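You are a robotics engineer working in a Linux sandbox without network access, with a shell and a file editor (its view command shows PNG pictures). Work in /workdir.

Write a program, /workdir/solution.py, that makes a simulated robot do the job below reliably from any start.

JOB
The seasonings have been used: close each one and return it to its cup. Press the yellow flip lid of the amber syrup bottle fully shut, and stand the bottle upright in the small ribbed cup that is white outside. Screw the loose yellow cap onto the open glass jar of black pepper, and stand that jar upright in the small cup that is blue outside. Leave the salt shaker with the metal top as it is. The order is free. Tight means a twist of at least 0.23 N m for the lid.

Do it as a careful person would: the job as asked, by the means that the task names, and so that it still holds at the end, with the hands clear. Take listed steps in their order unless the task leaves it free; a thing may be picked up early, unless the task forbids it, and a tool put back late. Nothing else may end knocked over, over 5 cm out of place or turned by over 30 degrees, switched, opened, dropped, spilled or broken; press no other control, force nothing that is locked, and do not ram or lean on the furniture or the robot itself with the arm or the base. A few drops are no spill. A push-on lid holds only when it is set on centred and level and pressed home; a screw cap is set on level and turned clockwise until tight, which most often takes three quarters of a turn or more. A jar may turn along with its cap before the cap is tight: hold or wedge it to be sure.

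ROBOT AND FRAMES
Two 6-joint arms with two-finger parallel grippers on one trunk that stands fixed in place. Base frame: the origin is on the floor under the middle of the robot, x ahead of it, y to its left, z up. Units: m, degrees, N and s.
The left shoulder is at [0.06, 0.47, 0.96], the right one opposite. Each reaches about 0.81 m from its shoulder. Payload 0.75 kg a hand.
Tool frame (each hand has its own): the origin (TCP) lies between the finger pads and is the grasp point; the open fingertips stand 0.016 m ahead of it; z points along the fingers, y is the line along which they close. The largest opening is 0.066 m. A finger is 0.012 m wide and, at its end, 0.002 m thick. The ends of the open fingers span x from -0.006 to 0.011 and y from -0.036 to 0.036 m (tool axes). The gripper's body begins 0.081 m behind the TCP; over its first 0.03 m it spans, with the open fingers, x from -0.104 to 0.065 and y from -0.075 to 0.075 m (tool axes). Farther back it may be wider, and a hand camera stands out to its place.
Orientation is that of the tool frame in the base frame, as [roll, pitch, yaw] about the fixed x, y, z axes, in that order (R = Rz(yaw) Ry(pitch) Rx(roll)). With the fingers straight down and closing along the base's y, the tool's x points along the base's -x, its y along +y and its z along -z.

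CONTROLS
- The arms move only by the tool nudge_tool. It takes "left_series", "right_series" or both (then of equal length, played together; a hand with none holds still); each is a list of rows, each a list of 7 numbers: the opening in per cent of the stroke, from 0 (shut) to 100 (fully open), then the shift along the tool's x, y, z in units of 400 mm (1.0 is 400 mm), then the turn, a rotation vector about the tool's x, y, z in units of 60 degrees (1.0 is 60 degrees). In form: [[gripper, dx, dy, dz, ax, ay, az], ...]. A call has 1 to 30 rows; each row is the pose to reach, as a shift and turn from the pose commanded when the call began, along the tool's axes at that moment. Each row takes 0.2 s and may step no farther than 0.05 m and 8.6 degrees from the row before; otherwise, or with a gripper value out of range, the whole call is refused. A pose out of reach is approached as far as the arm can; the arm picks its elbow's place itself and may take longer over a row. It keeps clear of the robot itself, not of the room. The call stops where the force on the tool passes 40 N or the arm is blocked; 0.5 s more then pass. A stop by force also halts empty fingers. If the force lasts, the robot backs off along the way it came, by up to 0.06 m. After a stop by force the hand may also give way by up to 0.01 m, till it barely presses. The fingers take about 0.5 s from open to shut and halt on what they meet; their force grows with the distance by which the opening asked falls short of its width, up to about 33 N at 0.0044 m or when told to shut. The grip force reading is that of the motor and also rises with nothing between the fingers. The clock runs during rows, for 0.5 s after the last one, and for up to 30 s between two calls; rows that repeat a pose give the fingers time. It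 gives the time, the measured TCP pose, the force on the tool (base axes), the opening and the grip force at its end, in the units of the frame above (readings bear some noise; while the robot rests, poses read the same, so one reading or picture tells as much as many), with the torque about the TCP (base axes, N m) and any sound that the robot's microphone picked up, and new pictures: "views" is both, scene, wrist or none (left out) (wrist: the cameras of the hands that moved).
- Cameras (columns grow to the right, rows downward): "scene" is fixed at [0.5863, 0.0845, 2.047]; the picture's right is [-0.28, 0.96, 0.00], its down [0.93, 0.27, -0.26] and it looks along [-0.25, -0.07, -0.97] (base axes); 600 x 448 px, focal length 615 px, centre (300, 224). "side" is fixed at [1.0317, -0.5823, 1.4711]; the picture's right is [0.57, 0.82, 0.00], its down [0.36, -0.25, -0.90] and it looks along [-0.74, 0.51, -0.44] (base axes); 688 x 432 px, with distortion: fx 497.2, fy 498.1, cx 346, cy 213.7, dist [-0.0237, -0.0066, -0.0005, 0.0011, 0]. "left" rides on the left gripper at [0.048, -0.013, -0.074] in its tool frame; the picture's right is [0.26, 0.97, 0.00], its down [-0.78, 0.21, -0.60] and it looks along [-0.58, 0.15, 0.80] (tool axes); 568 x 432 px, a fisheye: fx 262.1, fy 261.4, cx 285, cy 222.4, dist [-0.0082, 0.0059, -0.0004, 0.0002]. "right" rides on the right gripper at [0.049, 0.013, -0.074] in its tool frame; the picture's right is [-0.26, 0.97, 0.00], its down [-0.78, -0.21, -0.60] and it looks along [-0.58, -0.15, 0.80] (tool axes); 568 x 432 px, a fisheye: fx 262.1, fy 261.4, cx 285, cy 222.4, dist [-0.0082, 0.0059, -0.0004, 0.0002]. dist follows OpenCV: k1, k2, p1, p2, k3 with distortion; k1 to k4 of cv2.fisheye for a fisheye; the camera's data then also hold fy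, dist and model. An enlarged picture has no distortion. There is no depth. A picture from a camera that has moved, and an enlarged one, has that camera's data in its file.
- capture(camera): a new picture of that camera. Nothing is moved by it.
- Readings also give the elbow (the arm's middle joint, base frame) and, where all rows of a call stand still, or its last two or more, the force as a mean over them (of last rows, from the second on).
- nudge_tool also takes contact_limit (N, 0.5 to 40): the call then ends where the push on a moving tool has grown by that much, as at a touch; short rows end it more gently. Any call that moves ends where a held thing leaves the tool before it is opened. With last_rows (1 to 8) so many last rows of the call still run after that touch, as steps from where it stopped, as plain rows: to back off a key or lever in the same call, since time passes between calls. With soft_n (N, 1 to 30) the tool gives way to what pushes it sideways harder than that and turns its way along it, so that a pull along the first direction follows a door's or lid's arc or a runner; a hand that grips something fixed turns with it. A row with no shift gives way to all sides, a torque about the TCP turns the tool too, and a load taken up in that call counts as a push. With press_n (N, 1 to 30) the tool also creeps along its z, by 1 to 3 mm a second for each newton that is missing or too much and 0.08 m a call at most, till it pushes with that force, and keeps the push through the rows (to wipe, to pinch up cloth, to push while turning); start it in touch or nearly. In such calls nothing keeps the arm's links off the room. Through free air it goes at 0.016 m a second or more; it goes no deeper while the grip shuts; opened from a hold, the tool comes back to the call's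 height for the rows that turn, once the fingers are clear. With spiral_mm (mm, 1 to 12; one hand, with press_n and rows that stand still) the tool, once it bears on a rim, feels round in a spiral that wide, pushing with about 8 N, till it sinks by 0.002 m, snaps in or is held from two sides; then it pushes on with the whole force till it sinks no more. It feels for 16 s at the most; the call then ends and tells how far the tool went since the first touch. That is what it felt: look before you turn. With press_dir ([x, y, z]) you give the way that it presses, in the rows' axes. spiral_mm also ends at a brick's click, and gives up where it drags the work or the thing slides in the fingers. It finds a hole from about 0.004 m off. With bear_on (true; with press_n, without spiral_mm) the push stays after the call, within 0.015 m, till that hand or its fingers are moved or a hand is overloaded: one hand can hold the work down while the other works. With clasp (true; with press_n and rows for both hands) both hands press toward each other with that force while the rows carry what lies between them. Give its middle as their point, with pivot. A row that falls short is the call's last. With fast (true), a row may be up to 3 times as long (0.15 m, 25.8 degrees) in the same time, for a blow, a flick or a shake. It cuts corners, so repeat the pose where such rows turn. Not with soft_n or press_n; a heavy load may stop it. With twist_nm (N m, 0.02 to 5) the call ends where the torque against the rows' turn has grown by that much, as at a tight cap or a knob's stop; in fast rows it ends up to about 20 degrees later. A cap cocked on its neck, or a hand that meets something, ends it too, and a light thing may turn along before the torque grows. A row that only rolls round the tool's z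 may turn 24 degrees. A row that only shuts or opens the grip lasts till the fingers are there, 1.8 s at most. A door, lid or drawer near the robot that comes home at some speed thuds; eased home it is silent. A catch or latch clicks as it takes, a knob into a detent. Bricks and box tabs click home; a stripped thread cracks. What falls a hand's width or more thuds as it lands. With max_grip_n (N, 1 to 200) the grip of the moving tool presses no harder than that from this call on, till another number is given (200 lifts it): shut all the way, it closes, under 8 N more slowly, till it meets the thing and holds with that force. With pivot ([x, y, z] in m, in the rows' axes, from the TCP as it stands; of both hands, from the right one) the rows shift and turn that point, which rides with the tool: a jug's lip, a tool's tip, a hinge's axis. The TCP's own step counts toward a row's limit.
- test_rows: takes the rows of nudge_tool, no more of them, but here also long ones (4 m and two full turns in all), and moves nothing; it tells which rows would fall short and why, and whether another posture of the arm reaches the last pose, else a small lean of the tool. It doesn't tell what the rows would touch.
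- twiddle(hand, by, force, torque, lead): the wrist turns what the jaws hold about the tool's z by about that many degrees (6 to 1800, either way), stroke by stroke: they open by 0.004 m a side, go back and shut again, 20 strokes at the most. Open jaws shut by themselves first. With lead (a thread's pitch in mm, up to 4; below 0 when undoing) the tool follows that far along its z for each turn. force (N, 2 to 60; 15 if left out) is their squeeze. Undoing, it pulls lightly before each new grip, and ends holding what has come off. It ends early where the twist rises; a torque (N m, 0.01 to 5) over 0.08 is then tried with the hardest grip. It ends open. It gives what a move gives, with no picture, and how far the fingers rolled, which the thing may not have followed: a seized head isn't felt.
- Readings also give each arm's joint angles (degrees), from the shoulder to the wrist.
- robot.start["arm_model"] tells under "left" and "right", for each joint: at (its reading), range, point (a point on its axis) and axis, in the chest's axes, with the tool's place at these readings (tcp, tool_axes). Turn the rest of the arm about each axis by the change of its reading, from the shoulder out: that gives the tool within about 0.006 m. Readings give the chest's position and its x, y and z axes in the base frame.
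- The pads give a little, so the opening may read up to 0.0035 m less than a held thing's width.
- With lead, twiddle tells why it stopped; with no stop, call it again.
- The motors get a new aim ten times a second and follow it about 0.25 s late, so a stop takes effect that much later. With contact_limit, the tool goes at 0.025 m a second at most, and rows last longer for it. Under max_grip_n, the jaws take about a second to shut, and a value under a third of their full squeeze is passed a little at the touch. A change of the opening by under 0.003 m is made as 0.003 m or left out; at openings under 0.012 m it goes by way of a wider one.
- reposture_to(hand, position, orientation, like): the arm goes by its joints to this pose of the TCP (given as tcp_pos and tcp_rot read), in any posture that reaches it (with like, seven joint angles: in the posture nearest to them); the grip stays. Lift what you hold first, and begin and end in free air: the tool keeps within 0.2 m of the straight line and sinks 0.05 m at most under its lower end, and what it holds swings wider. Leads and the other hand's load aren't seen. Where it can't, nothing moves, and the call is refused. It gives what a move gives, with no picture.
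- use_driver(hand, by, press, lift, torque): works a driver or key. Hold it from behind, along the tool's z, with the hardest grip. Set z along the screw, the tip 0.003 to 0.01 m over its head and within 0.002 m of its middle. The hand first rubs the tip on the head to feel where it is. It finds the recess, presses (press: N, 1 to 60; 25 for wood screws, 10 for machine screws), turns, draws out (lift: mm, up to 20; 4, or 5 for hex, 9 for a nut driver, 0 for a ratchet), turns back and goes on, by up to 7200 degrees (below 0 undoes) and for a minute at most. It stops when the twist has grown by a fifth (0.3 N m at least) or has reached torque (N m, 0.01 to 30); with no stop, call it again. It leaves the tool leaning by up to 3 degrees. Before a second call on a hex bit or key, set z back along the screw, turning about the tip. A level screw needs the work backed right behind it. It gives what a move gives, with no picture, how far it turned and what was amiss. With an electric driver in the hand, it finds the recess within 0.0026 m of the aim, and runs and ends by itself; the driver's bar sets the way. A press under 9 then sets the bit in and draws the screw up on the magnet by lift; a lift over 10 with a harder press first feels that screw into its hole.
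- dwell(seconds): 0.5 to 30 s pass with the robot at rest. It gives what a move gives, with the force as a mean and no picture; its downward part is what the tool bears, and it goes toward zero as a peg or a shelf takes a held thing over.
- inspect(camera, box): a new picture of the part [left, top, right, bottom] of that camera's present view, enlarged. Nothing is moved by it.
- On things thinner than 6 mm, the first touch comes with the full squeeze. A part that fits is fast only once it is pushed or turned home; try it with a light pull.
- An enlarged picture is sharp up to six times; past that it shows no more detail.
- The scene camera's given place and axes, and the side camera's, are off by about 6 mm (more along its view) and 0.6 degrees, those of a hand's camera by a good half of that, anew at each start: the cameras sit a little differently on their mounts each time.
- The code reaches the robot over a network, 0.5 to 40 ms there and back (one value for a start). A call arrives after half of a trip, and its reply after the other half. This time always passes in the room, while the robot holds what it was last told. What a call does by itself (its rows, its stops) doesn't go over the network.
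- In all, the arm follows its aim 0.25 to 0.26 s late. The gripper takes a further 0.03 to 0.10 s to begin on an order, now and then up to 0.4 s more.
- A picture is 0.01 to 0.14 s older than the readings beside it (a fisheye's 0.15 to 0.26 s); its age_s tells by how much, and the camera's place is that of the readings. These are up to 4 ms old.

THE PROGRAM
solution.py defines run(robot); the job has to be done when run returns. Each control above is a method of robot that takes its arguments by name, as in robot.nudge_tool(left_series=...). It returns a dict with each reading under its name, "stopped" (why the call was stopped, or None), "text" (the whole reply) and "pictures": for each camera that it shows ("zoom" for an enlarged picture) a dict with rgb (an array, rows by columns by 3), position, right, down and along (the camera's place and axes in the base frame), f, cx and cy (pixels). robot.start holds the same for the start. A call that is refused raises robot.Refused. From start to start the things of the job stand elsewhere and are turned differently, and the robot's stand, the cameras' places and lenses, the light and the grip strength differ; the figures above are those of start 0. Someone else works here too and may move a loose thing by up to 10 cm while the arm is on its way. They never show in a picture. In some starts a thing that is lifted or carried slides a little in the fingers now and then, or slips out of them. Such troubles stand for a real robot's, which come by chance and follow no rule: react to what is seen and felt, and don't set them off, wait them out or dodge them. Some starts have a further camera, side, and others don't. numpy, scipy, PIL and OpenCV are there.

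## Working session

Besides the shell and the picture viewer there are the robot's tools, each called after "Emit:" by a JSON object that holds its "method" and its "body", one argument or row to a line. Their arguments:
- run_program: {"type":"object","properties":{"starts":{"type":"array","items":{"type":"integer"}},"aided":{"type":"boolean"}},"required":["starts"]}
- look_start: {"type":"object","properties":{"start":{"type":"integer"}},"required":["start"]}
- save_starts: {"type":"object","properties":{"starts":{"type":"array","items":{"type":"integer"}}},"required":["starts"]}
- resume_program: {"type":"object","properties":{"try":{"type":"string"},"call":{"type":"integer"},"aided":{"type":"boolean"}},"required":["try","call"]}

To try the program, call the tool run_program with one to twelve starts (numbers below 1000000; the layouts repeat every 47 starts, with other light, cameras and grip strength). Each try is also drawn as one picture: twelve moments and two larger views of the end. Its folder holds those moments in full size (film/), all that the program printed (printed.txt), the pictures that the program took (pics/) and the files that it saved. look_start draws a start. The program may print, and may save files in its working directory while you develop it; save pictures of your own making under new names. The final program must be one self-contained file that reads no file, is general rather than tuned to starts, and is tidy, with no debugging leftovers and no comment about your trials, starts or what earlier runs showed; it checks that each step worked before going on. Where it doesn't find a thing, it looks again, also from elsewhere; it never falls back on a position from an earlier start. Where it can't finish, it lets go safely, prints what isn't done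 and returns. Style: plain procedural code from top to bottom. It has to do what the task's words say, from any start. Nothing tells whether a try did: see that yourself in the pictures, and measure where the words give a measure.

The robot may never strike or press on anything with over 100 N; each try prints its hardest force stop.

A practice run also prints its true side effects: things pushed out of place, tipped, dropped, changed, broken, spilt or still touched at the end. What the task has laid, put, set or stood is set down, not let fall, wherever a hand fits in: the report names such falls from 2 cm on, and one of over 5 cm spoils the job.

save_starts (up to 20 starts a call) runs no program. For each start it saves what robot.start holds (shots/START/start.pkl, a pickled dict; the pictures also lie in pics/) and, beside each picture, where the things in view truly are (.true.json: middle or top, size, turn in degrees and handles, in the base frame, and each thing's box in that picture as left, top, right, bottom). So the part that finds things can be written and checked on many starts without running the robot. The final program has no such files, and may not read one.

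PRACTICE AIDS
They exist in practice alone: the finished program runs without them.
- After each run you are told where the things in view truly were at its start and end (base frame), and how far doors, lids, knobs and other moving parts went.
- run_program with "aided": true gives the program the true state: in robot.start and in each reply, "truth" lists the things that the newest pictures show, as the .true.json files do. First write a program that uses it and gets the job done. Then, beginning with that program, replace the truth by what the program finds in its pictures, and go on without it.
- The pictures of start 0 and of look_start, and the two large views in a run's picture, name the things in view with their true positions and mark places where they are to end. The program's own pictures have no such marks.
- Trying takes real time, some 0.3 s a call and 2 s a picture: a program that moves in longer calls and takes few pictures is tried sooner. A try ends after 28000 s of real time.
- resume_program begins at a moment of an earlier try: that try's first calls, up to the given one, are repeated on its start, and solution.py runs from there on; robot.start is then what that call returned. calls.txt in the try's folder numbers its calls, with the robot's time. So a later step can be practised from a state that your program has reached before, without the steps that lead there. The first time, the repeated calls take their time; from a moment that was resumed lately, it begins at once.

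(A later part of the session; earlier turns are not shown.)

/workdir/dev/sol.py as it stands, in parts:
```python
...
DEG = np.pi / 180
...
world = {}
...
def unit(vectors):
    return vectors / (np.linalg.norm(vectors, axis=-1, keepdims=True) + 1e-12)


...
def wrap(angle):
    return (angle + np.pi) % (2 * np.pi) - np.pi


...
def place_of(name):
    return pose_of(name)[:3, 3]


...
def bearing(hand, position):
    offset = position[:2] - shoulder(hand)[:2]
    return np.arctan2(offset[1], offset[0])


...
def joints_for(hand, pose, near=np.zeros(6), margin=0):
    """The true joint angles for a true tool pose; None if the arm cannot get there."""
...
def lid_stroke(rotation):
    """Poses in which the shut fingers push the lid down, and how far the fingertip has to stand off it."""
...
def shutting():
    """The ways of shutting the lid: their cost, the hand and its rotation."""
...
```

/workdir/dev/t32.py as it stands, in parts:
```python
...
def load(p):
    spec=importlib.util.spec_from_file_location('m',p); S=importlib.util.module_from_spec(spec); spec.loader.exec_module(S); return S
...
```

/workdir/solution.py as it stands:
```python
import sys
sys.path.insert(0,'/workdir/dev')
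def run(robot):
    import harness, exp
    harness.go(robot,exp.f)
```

Emit:
{"method": "run_program", "body": {
  "starts": [250,118,258,259,260,261,262,263,264,265,266,267]
}}

```text
start 250: the program ran to its end; ended at 431 s after 267 calls; force stops 0; side effects: none; picture: runs/057_start250/film.png
truly, at the start (base frame, m): cane syrup bottle flip lid middle [0.517, -0.245, 1.102], turned to 80.0 degrees (shut 0.0, open 150.0); cane syrup bottle middle [0.507, -0.229, 0.998], turned -150.0 degrees; fat dish top [0.381, -0.247, 0.923], turned -102.0 degrees; spice jar middle [0.5, -0.119, 0.965], turned 19.0 degrees; ramekin top [0.434, 0.164, 0.923], turned -99.0 degrees; drippings dish middle [0.381, -0.247, 0.938], turned -102.0 degrees; ramekin middle [0.434, 0.164, 0.938], turned -99.0 degrees
truly, at the end (base frame, m): cane syrup bottle flip lid middle [0.381, -0.245, 1.094], turned to -0.0 degrees (shut 0.0, open 150.0); cane syrup bottle middle [0.381, -0.246, 1.006], turned -143.0 degrees; fat dish top [0.381, -0.247, 0.923], turned -102.0 degrees; spice jar middle [0.435, 0.162, 0.973], turned 61.0 degrees; ramekin top [0.434, 0.164, 0.923], turned -99.0 degrees; salt shaker middle [0.5, -0.534, 0.959], turned -90.0 degrees; drippings dish middle [0.381, -0.247, 0.938], turned -102.0 degrees; lid middle [0.435, 0.162, 1.018], turned 26.0 degrees; ramekin middle [0.434, 0.164, 0.938], turned -99.0 degrees
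truly, parts that move: cane syrup bottle flip lid turns from 0 (shut) to 150 (open) degrees: 80 at the start, -0 to 80 on the way, -0 at the end

start 118: the program ran to its end; ended at 397 s after 236 calls; force stops 0; side effects: none; picture: runs/057_start118/film.png
truly, at the start (base frame, m): cane syrup bottle flip lid middle [0.479, -0.022, 1.102], turned to 80.0 degrees (shut 0.0, open 150.0); cane syrup bottle middle [0.483, -0.041, 0.998], turned 12.0 degrees; fat dish top [0.609, -0.157, 0.923], turned -105.0 degrees; spice jar middle [0.494, 0.033, 0.965], turned 137.0 degrees; ramekin top [0.435, 0.381, 0.923], turned 140.0 degrees; ramekin middle [0.435, 0.381, 0.938], turned 140.0 degrees; salt shaker middle [0.611, -0.35, 0.959], turned -90.0 degrees
truly, at the end (base frame, m): cane syrup bottle flip lid middle [0.609, -0.16, 1.094], turned to -0.0 degrees (shut 0.0, open 150.0); cane syrup bottle middle [0.609, -0.159, 1.006], turned -6.0 degrees; fat dish top [0.609, -0.157, 0.923], turned -105.0 degrees; spice jar middle [0.436, 0.379, 0.973], turned 167.0 degrees; ramekin top [0.435, 0.381, 0.923], turned 140.0 degrees; lid middle [0.436, 0.379, 1.018], turned 0.0 degrees; ramekin middle [0.435, 0.381, 0.938], turned 140.0 degrees; salt shaker middle [0.611, -0.35, 0.959], turned -90.0 degrees
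truly, parts that move: cane syrup bottle flip lid turns from 0 (shut) to 150 (open) degrees: 80 at the start, -0 to 80 on the way, -0 at the end

start 258: the program ran to its end; ended at 352 s after 212 calls; force stops 0; side effects: none; picture: runs/057_start258/film.png
truly, at the start (base frame, m): cane syrup bottle flip lid middle [0.534, -0.064, 1.102], turned to 80.0 degrees (shut 0.0, open 150.0); cane syrup bottle middle [0.551, -0.073, 0.998], turned 63.0 degrees; fat dish top [0.437, -0.287, 0.923], turned -40.0 degrees; spice jar middle [0.379, 0.13, 0.965], turned -35.0 degrees; ramekin top [0.553, 0.247, 0.923], turned 41.0 degrees; salt shaker middle [0.45, -0.436, 0.959], turned -90.0 degrees; drippings dish middle [0.437, -0.287, 0.938], turned -40.0 degrees; ramekin middle [0.553, 0.247, 0.938], turned 41.0 degrees; lid middle [0.45, 0.154, 0.924], turned -90.0 degrees
truly, at the end (base frame, m): cane syrup bottle flip lid middle [0.437, -0.286, 1.094], turned to -0.0 degrees (shut 0.0, open 150.0); cane syrup bottle middle [0.437, -0.286, 1.006], turned 51.0 degrees; fat dish top [0.437, -0.287, 0.923], turned -40.0 degrees; spice jar middle [0.553, 0.248, 0.973], turned -19.0 degrees; ramekin top [0.553, 0.247, 0.923], turned 41.0 degrees; salt shaker middle [0.45, -0.436, 0.959], turned -90.0 degrees; drippings dish middle [0.437, -0.287, 0.938], turned -40.0 degrees; lid middle [0.553, 0.248, 1.018], turned 107.0 degrees; ramekin middle [0.553, 0.247, 0.938], turned 41.0 degrees
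truly, parts that move: cane syrup bottle flip lid turns from 0 (shut) to 150 (open) degrees: 80 at the start, -0 to 80 on the way, -0 at the end

start 259: the program ran to its end; ended at 411 s after 243 calls; force stops 0; side effects: none; picture: runs/057_start259/film.png
truly, at the start (base frame, m): cane syrup bottle flip lid middle [0.479, -0.022, 1.102], turned to 80.0 degrees (shut 0.0, open 150.0); cane syrup bottle middle [0.483, -0.041, 0.998], turned 12.0 degrees; fat dish top [0.609, -0.157, 0.923], turned -105.0 degrees; spice jar middle [0.494, 0.033, 0.965], turned 137.0 degrees; ramekin top [0.435, 0.381, 0.923], turned 140.0 degrees; ramekin middle [0.435, 0.381, 0.938], turned 140.0 degrees; salt shaker middle [0.611, -0.35, 0.959], turned -90.0 degrees
truly, at the end (base frame, m): cane syrup bottle flip lid middle [0.611, -0.155, 1.094], turned to -0.0 degrees (shut 0.0, open 150.0); cane syrup bottle middle [0.611, -0.154, 1.006], turned -18.0 degrees; fat dish top [0.609, -0.157, 0.923], turned -105.0 degrees; spice jar middle [0.436, 0.381, 0.973], turned 170.0 degrees; ramekin top [0.435, 0.381, 0.923], turned 140.0 degrees; lid middle [0.436, 0.381, 1.018], turned 4.0 degrees; ramekin middle [0.435, 0.381, 0.938], turned 140.0 degrees; salt shaker middle [0.611, -0.35, 0.959], turned -90.0 degrees
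truly, parts that move: cane syrup bottle flip lid turns from 0 (shut) to 150 (open) degrees: 80 at the start, -0 to 80 on the way, -0 at the end

start 260: the program did not end by itself; ended at 39 s after 21 calls; force stops 0; side effects: none; picture: runs/057_start260/film.png
truly, at the start (base frame, m): cane syrup bottle flip lid middle [0.553, -0.246, 1.102], turned to 80.0 degrees (shut 0.0, open 150.0); cane syrup bottle middle [0.542, -0.231, 0.998], turned -144.0 degrees; fat dish top [0.42, -0.396, 0.923], turned 178.0 degrees; spice jar middle [0.422, -0.04, 0.965], turned 30.0 degrees; ramekin top [0.528, 0.219, 0.923], turned -35.0 degrees; drippings dish middle [0.42, -0.396, 0.938], turned 178.0 degrees; salt shaker middle [0.5, -0.575, 0.959], turned -90.0 degrees; ramekin middle [0.528, 0.219, 0.938], turned -35.0 degrees
truly, at the end (base frame, m): cane syrup bottle flip lid middle [0.553, -0.246, 1.102], turned to 80.0 degrees (shut 0.0, open 150.0); cane syrup bottle middle [0.542, -0.231, 0.998], turned -144.0 degrees; fat dish top [0.42, -0.396, 0.923], turned 178.0 degrees; spice jar middle [0.422, -0.04, 0.965], turned 30.0 degrees; ramekin top [0.528, 0.219, 0.923], turned -35.0 degrees; drippings dish middle [0.42, -0.396, 0.938], turned 178.0 degrees; salt shaker middle [0.5, -0.575, 0.959], turned -90.0 degrees; ramekin middle [0.528, 0.219, 0.938], turned -35.0 degrees
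truly, parts that move: cane syrup bottle flip lid turns from 0 (shut) to 150 (open) degrees: 80 at the start, 80 to 80 on the way, 80 at the end

start 261: the program ran to its end; ended at 413 s after 247 calls; force stops 0; side effects: none; picture: runs/057_start261/film.png
truly, at the start (base frame, m): cane syrup bottle flip lid middle [0.53, -0.056, 1.102], turned to 80.0 degrees (shut 0.0, open 150.0); cane syrup bottle middle [0.523, -0.039, 0.998], turned -157.0 degrees; fat dish top [0.376, -0.175, 0.923], turned -102.0 degrees; spice jar middle [0.397, 0.108, 0.965], turned -121.0 degrees; ramekin top [0.47, 0.29, 0.923], turned -158.0 degrees; salt shaker middle [0.407, -0.4, 0.959], turned -90.0 degrees; ramekin middle [0.47, 0.29, 0.938], turned -158.0 degrees; lid middle [0.407, 0.19, 0.924], turned -90.0 degrees; drippings dish middle [0.376, -0.175, 0.938], turned -102.0 degrees
truly, at the end (base frame, m): cane syrup bottle flip lid middle [0.378, -0.174, 1.094], turned to -0.0 degrees (shut 0.0, open 150.0); cane syrup bottle middle [0.378, -0.174, 1.006], turned -162.0 degrees; fat dish top [0.376, -0.175, 0.923], turned -102.0 degrees; spice jar middle [0.472, 0.291, 0.973], turned -101.0 degrees; ramekin top [0.47, 0.29, 0.923], turned -158.0 degrees; salt shaker middle [0.407, -0.4, 0.959], turned -90.0 degrees; lid middle [0.472, 0.291, 1.018], turned 52.0 degrees; ramekin middle [0.47, 0.29, 0.938], turned -158.0 degrees; drippings dish middle [0.376, -0.175, 0.938], turned -102.0 degrees
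truly, parts that move: cane syrup bottle flip lid turns from 0 (shut) to 150 (open) degrees: 80 at the start, -0 to 80 on the way, -0 at the end

start 262: the program ran to its end; ended at 406 s after 241 calls; force stops 0; side effects: none; picture: runs/057_start262/film.png
truly, at the start (base frame, m): cane syrup bottle flip lid middle [0.504, -0.159, 1.102], turned to 80.0 degrees (shut 0.0, open 150.0); cane syrup bottle middle [0.49, -0.146, 0.998], turned -133.0 degrees; fat dish top [0.347, -0.39, 0.923], turned -60.0 degrees; spice jar middle [0.454, -0.061, 0.965], turned 154.0 degrees; ramekin top [0.41, 0.312, 0.923], turned 129.0 degrees; drippings dish middle [0.347, -0.39, 0.938], turned -60.0 degrees; salt shaker middle [0.45, -0.481, 0.959], turned -90.0 degrees; ramekin middle [0.41, 0.312, 0.938], turned 129.0 degrees
truly, at the end (base frame, m): cane syrup bottle flip lid middle [0.348, -0.389, 1.094], turned to -0.0 degrees (shut 0.0, open 150.0); cane syrup bottle middle [0.348, -0.39, 1.006], turned -156.0 degrees; fat dish top [0.347, -0.39, 0.923], turned -60.0 degrees; spice jar middle [0.413, 0.311, 0.973], turned -163.0 degrees; ramekin top [0.41, 0.312, 0.923], turned 129.0 degrees; lid middle [0.413, 0.311, 1.018], turned 27.0 degrees; salt shaker middle [0.45, -0.481, 0.959], turned -90.0 degrees; drippings dish middle [0.347, -0.39, 0.938], turned -60.0 degrees; ramekin middle [0.41, 0.312, 0.938], turned 129.0 degrees
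truly, parts that move: cane syrup bottle flip lid turns from 0 (shut) to 150 (open) degrees: 80 at the start, -0 to 80 on the way, -0 at the end

start 263: the program ran to its end; ended at 392 s after 224 calls; force stops 0; side effects: none; picture: runs/057_start263/film.png
truly, at the start (base frame, m): cane syrup bottle flip lid middle [0.482, -0.074, 1.102], turned to 80.0 degrees (shut 0.0, open 150.0); cane syrup bottle middle [0.476, -0.092, 0.998], turned -19.0 degrees; fat dish top [0.38, -0.329, 0.923], turned 168.0 degrees; spice jar middle [0.332, 0.08, 0.965], turned 37.0 degrees; ramekin top [0.381, 0.198, 0.923], turned 58.0 degrees; drippings dish middle [0.38, -0.329, 0.938], turned 168.0 degrees; salt shaker middle [0.485, -0.4, 0.959], turned -90.0 degrees; ramekin middle [0.381, 0.198, 0.938], turned 58.0 degrees; lid middle [0.485, 0.19, 0.924], turned -90.0 degrees
truly, at the end (base frame, m): cane syrup bottle flip lid middle [0.381, -0.328, 1.094], turned to -0.0 degrees (shut 0.0, open 150.0); cane syrup bottle middle [0.382, -0.328, 1.006], turned -40.0 degrees; fat dish top [0.38, -0.329, 0.923], turned 168.0 degrees; spice jar middle [0.381, 0.197, 0.973], turned 54.0 degrees; ramekin top [0.381, 0.198, 0.923], turned 58.0 degrees; salt shaker middle [0.485, -0.4, 0.959], turned -90.0 degrees; drippings dish middle [0.38, -0.329, 0.938], turned 168.0 degrees; lid middle [0.381, 0.197, 1.018], turned -12.0 degrees; ramekin middle [0.381, 0.198, 0.938], turned 58.0 degrees
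truly, parts that move: cane syrup bottle flip lid turns from 0 (shut) to 150 (open) degrees: 80 at the start, -0 to 80 on the way, -0 at the end

start 264: the program ran to its end; ended at 426 s after 249 calls; force stops 0; side effects: none; picture: runs/057_start264/film.png
truly, at the start (base frame, m): cane syrup bottle flip lid middle [0.508, -0.1, 1.102], turned to 80.0 degrees (shut 0.0, open 150.0); cane syrup bottle middle [0.492, -0.09, 0.998], turned -122.0 degrees; fat dish top [0.526, -0.218, 0.923], turned 111.0 degrees; spice jar middle [0.409, 0.128, 0.965], turned 136.0 degrees; ramekin top [0.567, 0.356, 0.923], turned -154.0 degrees; salt shaker middle [0.5, -0.401, 0.959], turned -90.0 degrees; ramekin middle [0.567, 0.356, 0.938], turned -154.0 degrees; drippings dish middle [0.526, -0.218, 0.938], turned 111.0 degrees; lid middle [0.5, 0.189, 0.924], turned -90.0 degrees
truly, at the end (base frame, m): cane syrup bottle flip lid middle [0.525, -0.214, 1.094], turned to -0.0 degrees (shut 0.0, open 150.0); cane syrup bottle middle [0.525, -0.215, 1.006], turned -132.0 degrees; fat dish top [0.526, -0.218, 0.923], turned 111.0 degrees; spice jar middle [0.568, 0.358, 0.973], turned 162.0 degrees; ramekin top [0.567, 0.356, 0.923], turned -154.0 degrees; salt shaker middle [0.5, -0.401, 0.959], turned -90.0 degrees; lid middle [0.568, 0.358, 1.018], turned 20.0 degrees; ramekin middle [0.567, 0.356, 0.938], turned -154.0 degrees; drippings dish middle [0.526, -0.218, 0.938], turned 111.0 degrees
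truly, parts that move: cane syrup bottle flip lid turns from 0 (shut) to 150 (open) degrees: 80 at the start, -0 to 80 on the way, -0 at the end

start 265: the program ran to its end; ended at 460 s after 274 calls; force stops 0; side effects: none; picture: runs/057_start265/film.png
truly, at the start (base frame, m): cane syrup bottle flip lid middle [0.606, 0.097, 1.102], turned to 80.0 degrees (shut 0.0, open 150.0); cane syrup bottle middle [0.59, 0.086, 0.998], turned -55.0 degrees; fat dish top [0.384, -0.166, 0.923], turned -79.0 degrees; spice jar middle [0.407, 0.28, 0.965], turned -28.0 degrees; ramekin top [0.46, 0.387, 0.923], turned -90.0 degrees; ramekin middle [0.46, 0.387, 0.938], turned -90.0 degrees; salt shaker middle [0.5, -0.313, 0.959], turned -90.0 degrees; lid middle [0.5, 0.277, 0.924], turned -90.0 degrees; drippings dish middle [0.384, -0.166, 0.938], turned -79.0 degrees
truly, at the end (base frame, m): cane syrup bottle flip lid middle [0.386, -0.165, 1.094], turned to -0.0 degrees (shut 0.0, open 150.0); cane syrup bottle middle [0.386, -0.165, 1.006], turned -81.0 degrees; fat dish top [0.384, -0.166, 0.923], turned -79.0 degrees; spice jar middle [0.463, 0.387, 0.973], turned -11.0 degrees; ramekin top [0.46, 0.387, 0.923], turned -90.0 degrees; lid middle [0.463, 0.387, 1.018], turned 38.0 degrees; ramekin middle [0.46, 0.387, 0.938], turned -90.0 degrees; salt shaker middle [0.5, -0.313, 0.959], turned -90.0 degrees; drippings dish middle [0.384, -0.166, 0.938], turned -79.0 degrees
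truly, parts that move: cane syrup bottle flip lid turns from 0 (shut) to 150 (open) degrees: 80 at the start, -0 to 80 on the way, -0 at the end

start 266: the program ran to its end; ended at 592 s after 310 calls; force stops 0; side effects: none; picture: runs/057_start266/film.png
truly, at the start (base frame, m): cane syrup bottle flip lid middle [0.54, 0.002, 1.102], turned to 80.0 degrees (shut 0.0, open 150.0); cane syrup bottle middle [0.521, 0.003, 0.998], turned -92.0 degrees; fat dish top [0.415, -0.102, 0.923], turned 111.0 degrees; spice jar middle [0.31, 0.277, 0.965], turned -163.0 degrees; ramekin top [0.41, 0.496, 0.923], turned -90.0 degrees; lid middle [0.45, 0.386, 0.924], turned -90.0 degrees; salt shaker middle [0.45, -0.204, 0.959], turned -90.0 degrees; ramekin middle [0.41, 0.496, 0.938], turned -90.0 degrees; drippings dish middle [0.415, -0.102, 0.938], turned 111.0 degrees
truly, at the end (base frame, m): cane syrup bottle flip lid middle [0.413, -0.103, 1.094], turned to -0.0 degrees (shut 0.0, open 150.0); cane syrup bottle middle [0.413, -0.103, 1.006], turned 38.0 degrees; fat dish top [0.412, -0.104, 0.923], turned 110.0 degrees; spice jar middle [0.414, 0.495, 0.973], turned -129.0 degrees; ramekin top [0.41, 0.496, 0.923], turned -90.0 degrees; lid middle [0.414, 0.495, 1.018], turned 46.0 degrees; ramekin middle [0.41, 0.496, 0.938], turned -90.0 degrees; salt shaker middle [0.45, -0.204, 0.959], turned -90.0 degrees
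truly, parts that move: cane syrup bottle flip lid turns from 0 (shut) to 150 (open) degrees: 80 at the start, -0 to 80 on the way, -0 at the end
Starting afresh: the bottle is not where it was

start 267: the program ran to its end; ended at 398 s after 241 calls; force stops 0; side effects: none; picture: runs/057_start267/film.png
truly, at the start (base frame, m): cane syrup bottle flip lid middle [0.408, -0.076, 1.102], turned to 80.0 degrees (shut 0.0, open 150.0); cane syrup bottle middle [0.415, -0.058, 0.998], turned 160.0 degrees; fat dish top [0.387, -0.269, 0.923], turned 1.0 degrees; spice jar middle [0.467, 0.081, 0.965], turned 105.0 degrees; ramekin top [0.412, 0.317, 0.923], turned -155.0 degrees; salt shaker middle [0.391, -0.4, 0.959], turned -90.0 degrees; ramekin middle [0.412, 0.317, 0.938], turned -155.0 degrees; drippings dish middle [0.387, -0.269, 0.938], turned 1.0 degrees; lid middle [0.391, 0.19, 0.924], turned -90.0 degrees
truly, at the end (base frame, m): cane syrup bottle flip lid middle [0.389, -0.27, 1.094], turned to -0.0 degrees (shut 0.0, open 150.0); cane syrup bottle middle [0.389, -0.27, 1.006], turned 142.0 degrees; fat dish top [0.387, -0.269, 0.923], turned 1.0 degrees; spice jar middle [0.414, 0.315, 0.973], turned 125.0 degrees; ramekin top [0.412, 0.317, 0.923], turned -155.0 degrees; lid middle [0.414, 0.315, 1.018], turned 81.0 degrees; salt shaker middle [0.391, -0.4, 0.959], turned -90.0 degrees; ramekin middle [0.412, 0.317, 0.938], turned -155.0 degrees; drippings dish middle [0.387, -0.269, 0.938], turned 1.0 degrees
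truly, parts that move: cane syrup bottle flip lid turns from 0 (shut) to 150 (open) degrees: 80 at the start, -0 to 80 on the way, -0 at the end
```

```bash
cd /workdir; cp dev/sol_055.py solution.py; ls -la --time-style=full-iso runs/057_start260 | cut -c24-; cat runs/057_start260/printed.txt; tail -12 runs/057_start260/log.txt | cut -c1-200; ls -la --time-style=full-iso runs/057_start259/log.pkl runs/057_start261/sol.py runs/057_start261/log.pkl runs/057_start258/log.pkl| cut -c24-; free -m; dmesg 2>/dev/null | tail -5; cat /sys/fs/cgroup/memory.events /sys/fs/cgroup/memory.max /sys/fs/cgroup/memory.peak 2>/dev/null; df -h /workdir /tmp | cat
```

```text
ent    4096 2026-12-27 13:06:48.827432246 +0000 .
ent    4096 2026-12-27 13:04:59.743427031 +0000 ..
ent     406 1970-01-01 00:00:00.000000000 +0000 calls.txt
ent    4096 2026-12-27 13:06:48.755432243 +0000 film
ent 1127384 1970-01-01 00:00:00.000000000 +0000 film.png
ent    4055 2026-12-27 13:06:34.367431555 +0000 log.txt
ent  190855 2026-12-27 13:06:29.764998085 +0000 o_005_scene.jpg
ent  174601 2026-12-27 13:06:31.633016099 +0000 o_007_left.jpg
ent  174882 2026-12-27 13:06:33.152982414 +0000 o_009_left.jpg
ent  183629 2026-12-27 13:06:34.644976607 +0000 o_011_left.jpg
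ent  178666 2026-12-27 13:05:35.401001767 +0000 o_015_right.jpg
ent  176393 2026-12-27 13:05:36.088971832 +0000 o_017_right.jpg
ent  181428 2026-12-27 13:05:34.840952442 +0000 o_019_right.jpg
ent    4096 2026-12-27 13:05:11.477519668 +0000 pics
ent       0 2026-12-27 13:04:08.481134586 +0000 printed.txt
ent   89493 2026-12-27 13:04:08.858490329 +0000 sol.py
ent     113 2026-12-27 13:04:07.972778249 +0000 solution.py
      ?white cup@.395,-.320,0 .18/1.0 .30/.9 .07/.9 .08/.3 .32/1.0 
      ?white cup@.430,-.395,0 .67/1.0 .63/.5 .69/1.0 .73/.9 
      ?white cup@.489,-.070,0 .15/1.0 .35/.5 .26/.6 .20/1.0 .32/.8 .30/1.0 .22/1.0 
      ?white cup@.574,.107,0 .12/1.0 .08/1.0 .19/.9 .32/1.0 .20/.5 
      ?white cup@.534,.137,0 .13/.9 .14/.4 .12/.9 .27/.8 .30/.7 .27/.5 
      ?white cup@.430,-.396,0 .68/1.0 .64/.5 .69/1.0 .74/.9 
      ?white cup@.410,-.366,0 .68/1.0 .61/.5 .69/1.0 .75/.9 
      ?white cup@.430,-.397,0 .74/.9
[21] LOOK 5 scene bottle .90/.9 lid .85/.8 blue .87/1.0 cap .96/1.0 white .69/1.0 | err  
[21] LOOK 7 left left .92/1.0 blue .92/.7 cap .97/.8 | err  
[21] LOOK 9 left left .81/1.0 blue .87/1.0 cap .98/1.0 | err  
[21] LOOK 11 left left .91/1.0 blue .85/1.0 cap .98/1.0 white .63/.5 | err  
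t 67722051 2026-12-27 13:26:08.311487677 +0000 runs/057_start258/log.pkl
t 76820763 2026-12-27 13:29:47.195498141 +0000 runs/057_start259/log.pkl
t 75358351 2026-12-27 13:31:50.635504042 +0000 runs/057_start261/log.pkl
t    89493 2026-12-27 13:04:53.591426737 +0000 runs/057_start261/sol.py
               total        used        free      shared  buff/cache   available
Mem:            3984         390        3276          13         568        3593
Swap:              0           0           0
Filesystem      Size  Used Avail Use% Mounted on
/dev/vda        252G   18G   64G  23% /
/dev/vda        252G   18G   64G  23% /
```

```bash
cd /workdir; awk '/STEP lid/{c++} c==1' runs/057_start266/log.txt | head -34 | cut -c1-200; echo ...; awk '/STEP lid/{c++} c==2' runs/057_start266/log.txt | grep -v "?" | head -75 | cut -c1-150 | grep -v "LOOK.*scene" | awk 'NR<14 || NR>48'
```

```text
[21] STEP lid
[21] CHECKPOINT lid_21
[22] LOOK 22 scene bottle .91/.9 lid .86/.8 blue .61/.3 cap .96/1.0 jar .37/1.0 white .78/1.0 shaker .33/1.0 | err  
[23] nudge r 19  (542.4 -126.4 1172.7) F (-18 -9 -8) Mz 0.29 j6 -52 w65.9 
[24] LOOK 24 scene bottle .90/.9 lid .86/.8 blue .62/.3 cap .95/1.0 jar .35/1.0 white .77/1.0 shaker .36/1.0 | err  
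[25] LOOK 25 right right .83/1.0 bottle .85/.5 lid .80/.9 blue .81/1.0 cap .85/1.0 jar .36/.4 | err  
[26] nudge r 8  (566.7 -13.3 1150.3) F (-17 -12 -3) Mz 0.41 j6 -74 w65.9 
[26] >> measure_lid right
[27] LOOK 27 right right .89/1.0 blue .79/.5 | err  
[27] LOOK 27 right right .90/1.0 lid .84/.9 blue .75/.5 | err  
[27]    = 78.74419750877065
[28] nudge r 3  (567.6 -13.4 1151.9) F (-5 -4 -1) Mz 0.01 j6 -74 w0.0 
[29] nudge r 4  (566.2 -12.5 1134.0) F (18 9 3) Mz 0.47 j6 -79 w0.0 
[30] LOOK 30 right right .78/1.0 bottle .28/.3 lid .93/.8 blue .59/.3 | err  
[31] nudge r 5  (565.3 -12.8 1123.0) F (7 4 6) Mz 0.38 j6 -84 w0.0 
[32] nudge r 3  (566.7 -14.3 1117.0) F (5 1 2) Mz 0.37 j6 -82 w0.0 
[33] nudge r 25  (508.4 -8.3 1090.8) F (17 11 -1) Mz 0.41 j6 -101 w0.0 
[34] nudge r 8 press_n=8 (505.3 -10.3 1081.5) F (6 5 3) Mz -0.36 j6 -110 w0.0 
[35] nudge r 8 press_n=14 (505.2 -10.3 1041.8) F (2 3 6) Mz -0.27 j6 -124 w0.0 
[36] nudge r 8 press_n=20 (508.4 -11.5 1011.2) F (4 4 14) Mz -0.16 j6 -135 w0.0 
[37] nudge r 17  (509.8 -8.4 1098.7) F (2 1 -9) Mz 0.27 j6 -95 w0.0 
[38] nudge r 6  (507.5 -10.4 1128.7) F (4 5 -5) Mz -0.39 j6 -92 w0.0 
[39] nudge r 3  (507.5 -10.7 1129.5) F (1 2 -3) Mz -0.22 j6 -92 w65.9 
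[39] >> measure_lid right
[40] LOOK 40 right right .91/1.0 bottle .10/.5 blue .81/.8 | err  
[40] LOOK 40 right right .91/1.0 bottle .09/.5 lid .19/.8 blue .81/.8 | err  
[40] PRINT Starting afresh: the bottle is not where it was
[40] >> free_hands
[41] nudge l 3  (345.1 477.4 1175.6) F (-4 -1 -3) Mz 0.03 j6 0 w65.9 
[42] nudge r 3  (507.7 -10.8 1130.9) F (4 3 -1) Mz -0.06 j6 -92 w65.9 
[43] nudge r 23  (342.4 -476.0 1176.8) F (12 1 9) Mz 0.06 j6 -1 w65.9 
[43] >> survey
[44] LOOK 44 scene bottle .00/.8 lid .00/.8 blue .64/.3 cap .95/1.0 jar .35/1.0 white .67/1.0 shaker .30/1.0 | err  
[45] nudge l 12  (371.7 359.2 1185.0) F (-10 5 -11) Mz -0.09 j6 10 w65.9 
...
[60] STEP lid
[60] CHECKPOINT lid_60
[61] >> stand_up bottle
[62] nudge l 3  (340.6 470.8 1175.6) F (-4 -1 -4) Mz 0.04 j6 0 w54.1 
[62] >> reach_round left bottle 175 -20
[63] nudge l 24  (404.0 160.7 1057.7) F (-11 12 -5) Mz 0.04 j6 -83 w54.1 
[64] DETECT shaker False  0.3s 
[65] LOOK 65 left left .92/1.0 bottle .95/.6 lid .84/1.0 jar .52/.5 white .51/.3 | err  
[66] nudge l 11  (320.4 21.1 988.1) F (-7 18 -6) Mz 0.08 j6 -115 w54.1 
[67] LOOK 67 left left .92/1.0 bottle .89/.7 lid .87/1.0 white .72/.9 | err  
[68] nudge l 5  (329.7 19.4 961.3) F (-0 -4 6) Mz 0.13 j6 -115 w54.1 
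[69] LOOK 69 left left .97/1.0 bottle .85/.7 lid .88/1.0 white .71/.7 | err  
[70] nudge l 5  (336.7 18.5 935.5) F (1 -4 6) Mz 0.11 j6 -115 w54.1 
[100] nudge l 8  (373.6 152.2 1166.2) F (-8 9 -9) Mz -0.03 j6 0 w65.9 
[100] >> measure_lid left
[101] LOOK 101 left left .82/1.0 bottle .82/1.0 cap .93/.5 white .66/.3 | err  
[101] LOOK 101 left left .82/1.0 bottle .96/.6 lid .78/1.0 cap .92/.5 white .67/.3 | err  
[101]    = 63.66946199467756
[102] nudge l 3  (374.0 152.2 1166.7) F (-6 9 -8) Mz -0.08 j6 0 w0.0 
[103] nudge l 3  (371.8 153.1 1152.2) F (4 -5 10) Mz 0.01 j6 0 w0.0 
[104] LOOK 104 left left .74/1.0 bottle .93/.6 lid .77/.6 cap .92/.6 | err  
[105] nudge l 5  (372.5 152.3 1126.2) F (14 -11 10) Mz -0.03 j6 0 w0.0 
[106] nudge l 3  (370.8 153.2 1128.5) F (-6 5 -11) Mz 0.02 j6 0 w0.0 
[107] nudge l 15  (399.8 134.5 1111.2) F (1 -1 7) Mz 0.01 j6 -1 w0.0 heard: click
[108] nudge l 8 press_n=8 (401.5 133.2 1108.9) F (10 -9 23) Mz -0.03 j6 -1 w0.0 
[109] nudge l 6  (399.0 134.9 1123.3) F (-13 13 -13) Mz -0.04 j6 0 w0.0 
[110] nudge l 3  (399.1 135.0 1123.7) F (-5 5 -6) Mz -0.04 j6 0 w65.9 
[110] >> measure_lid left
[111] LOOK 111 left left .89/1.0 bottle .76/1.0 | err  
[111] LOOK 111 left left .89/1.0 bottle .96/.7 lid .71/.9 | err  
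[111]    = 2.6339915414309054
[111] STEP bottle
[111] CHECKPOINT bottle_111
[112] >> move_to bottle
[113] nudge l 23  (346.1 466.7 1173.8) F (11 -2 9) Mz 0.05 j6 0 w65.9 
```

```bash
cd /workdir; python - <<'EOF'
import cv2,numpy as np,glob
fs=[f for f in sorted(glob.glob('runs/057_start266/o_0[2-4]*_*.jpg')) if 'scene' not in f and 26<=int(f.split('o_')[1][:3])<=41]
print(fs)
ims=[cv2.resize(cv2.imread(f),(568,432)) for f in fs][-3:]+[cv2.resize(cv2.imread(sorted(glob.glob('runs/057_start266/o_04*_scene.jpg'))[0]),(568,432))]
cv2.imwrite('dev/a.png',np.vstack([np.hstack(ims[:2]),np.hstack(ims[2:])]))
EOF
```

```text
['runs/057_start266/o_027_right.jpg', 'runs/057_start266/o_030_right.jpg', 'runs/057_start266/o_040_right.jpg']
```

View /workdir/dev/a.png

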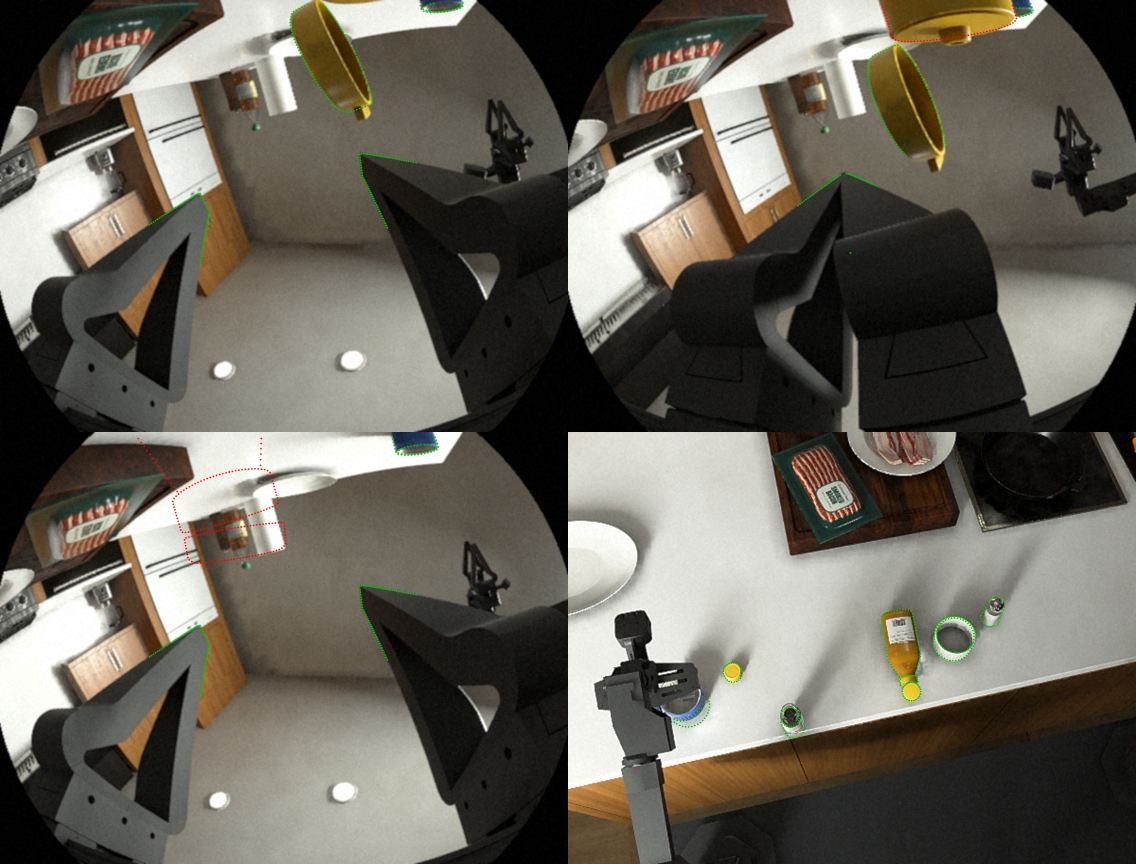

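```bash
cd /workdir/dev; cat > t34.py <<'EOF'
import sys,glob,pickle,copy; sys.path.insert(0,'/workdir/dev')
import sol
from sol import *
np.set_printoptions(precision=1,suppress=True,linewidth=200)
def show(d,top=1):
    c=sorted(glob.glob(d+'/cp_lid_*'),key=lambda f:int(f.split('_')[-1][:-4]))
    if not c: return
    n,w,_=pickle.load(open(c[0],'rb')); world.update({'lost':set(),**w}); out=[]
    for cost,hand,rot in sorted(shutting(),key=lambda o:o[0])[:top]:
        poses,off=lid_stroke(rot); J=np.array([joints_for(hand,p) for p in poses])/DEG
        push=unit((poses[-1]-poses[0])[:3,3]*(1,1,0)); h=np.arctan2(rot[1,2],rot[0,2])
        out.append('%.1f %s tilt %.0f swing %.0f push %.0f off %.0f j3 %.0f j5 %.0f dj4 %.0f'%(cost,hand[0],np.arccos(-rot[2,2])/DEG,wrap(h-bearing(hand,place_of('bottle')))/DEG,wrap(np.arctan2(push[1],push[0])-h)/DEG,off*1000,J[:,2].min(),abs(J[:,4]).min(),np.ptp(J[:,3])))
    s=int(d.split('start')[1]); print(s,s%47,'\n      '.join(out),flush=True)
if __name__=='__main__':
    show('../runs/057_start266',12); seen={31}
    for d in sorted(glob.glob('../runs/0[3-5]*'),reverse=True):
        s=int(d.split('start')[1])%47
        if s not in seen and glob.glob(d+'/cp_lid_*') and d[8:11]>='035': seen.add(s); show(d)
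EOF
python t34.py
```

```text
266 31 4.6 r tilt 80 swing 20 push 112 off 21 j3 64 j5 27 dj4 178
      5.2 l tilt 80 swing -20 push -117 off 26 j3 64 j5 28 dj4 178
      6.0 r tilt 70 swing 20 push 112 off 19 j3 54 j5 29 dj4 9
      6.6 l tilt 70 swing -20 push -117 off 24 j3 54 j5 29 dj4 11
      8.3 r tilt 70 swing 0 push 132 off 40 j3 57 j5 11 dj4 20
      8.4 l tilt 80 swing 20 push -157 off 53 j3 60 j5 23 dj4 178
      8.4 r tilt 80 swing -20 push 152 off 53 j3 60 j5 22 dj4 178
      9.0 r tilt 80 swing 0 push 132 off 47 j3 66 j5 1 dj4 129
      9.5 l tilt 80 swing -40 push -97 off 14 j3 44 j5 54 dj4 8
      9.6 r tilt 80 swing 40 push 92 off 11 j3 43 j5 54 dj4 7
      10.2 l tilt 70 swing 0 push -137 off 50 j3 54 j5 10 dj4 19
      11.4 l tilt 70 swing 20 push -157 off 53 j3 48 j5 31 dj4 24
267 32 1.3 r tilt 40 swing 0 push 20 off 6 j3 75 j5 53 dj4 2
265 30 3.2 l tilt 70 swing -20 push -90 off 10 j3 64 j5 29 dj4 6
264 29 2.2 r tilt 50 swing 20 push 88 off 7 j3 69 j5 46 dj4 2
263 28 2.4 l tilt 70 swing 0 push -56 off 3 j3 58 j5 18 dj4 11
262 27 1.8 r tilt 40 swing 0 push 100 off 11 j3 73 j5 53 dj4 5
261 26 1.5 r tilt 60 swing 0 push 70 off 4 j3 72 j5 27 dj4 9
259 24 1.4 l tilt 60 swing 0 push -28 off 4 j3 63 j5 29 dj4 4
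258 23 1.5 r tilt 60 swing 0 push -65 off 4 j3 73 j5 27 dj4 9
250 15 1.5 r tilt 40 swing 0 push 93 off 8 j3 80 j5 51 dj4 5
257 22 1.4 l tilt 60 swing 0 push -25 off 4 j3 68 j5 28 dj4 4
256 21 1.5 l tilt 60 swing 0 push -70 off 4 j3 72 j5 27 dj4 9
255 20 2.1 r tilt 50 swing -20 push -88 off 7 j3 74 j5 45 dj4 2
254 19 1.2 l tilt 30 swing 0 push -22 off 7 j3 66 j5 69 dj4 1
253 18 1.2 r tilt 30 swing 0 push 38 off 7 j3 79 j5 65 dj4 2
252 17 2.1 r tilt 40 swing -20 push -96 off 9 j3 71 j5 56 dj4 2
251 16 1.4 r tilt 60 swing 0 push -52 off 3 j3 76 j5 26 dj4 8
249 14 1.4 l tilt 60 swing 0 push -52 off 4 j3 66 j5 29 dj4 7
248 13 1.3 r tilt 50 swing 0 push -35 off 5 j3 72 j5 41 dj4 4
247 12 2.5 r tilt 70 swing 0 push 70 off 3 j3 68 j5 15 dj4 15
239 4 1.2 r tilt 30 swing 0 push 56 off 7 j3 83 j5 64 dj4 3
213 25 1.8 r tilt 40 swing 0 push 100 off 11 j3 71 j5 53 dj4 5
187 46 2.2 r tilt 60 swing 0 push 68 off 4 j3 58 j5 32 dj4 7
186 45 3.0 r tilt 60 swing 20 push 100 off 13 j3 69 j5 35 dj4 2
185 44 2.3 r tilt 70 swing 0 push -18 off 3 j3 58 j5 16 dj4 5
184 43 2.9 l tilt 70 swing 0 push -34 off 3 j3 51 j5 19 dj4 7
183 42 2.1 l tilt 60 swing 0 push -87 off 8 j3 66 j5 28 dj4 9
180 39 1.3 r tilt 40 swing 0 push -2 off 6 j3 74 j5 54 dj4 0
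179 38 1.2 r tilt 40 swing 0 push -69 off 5 j3 71 j5 54 dj4 4
176 35 2.3 l tilt 70 swing 0 push -22 off 3 j3 58 j5 16 dj4 6
175 34 1.4 r tilt 40 swing 0 push -55 off 7 j3 74 j5 53 dj4 4
146 5 1.2 r tilt 40 swing 0 push -24 off 5 j3 72 j5 54 dj4 2
131 37 1.4 r tilt 50 swing 0 push -81 off 6 j3 80 j5 38 dj4 7
130 36 1.3 r tilt 40 swing 0 push -56 off 6 j3 71 j5 54 dj4 4
127 33 1.2 r tilt 40 swing 0 push -44 off 5 j3 77 j5 52 dj4 4
```

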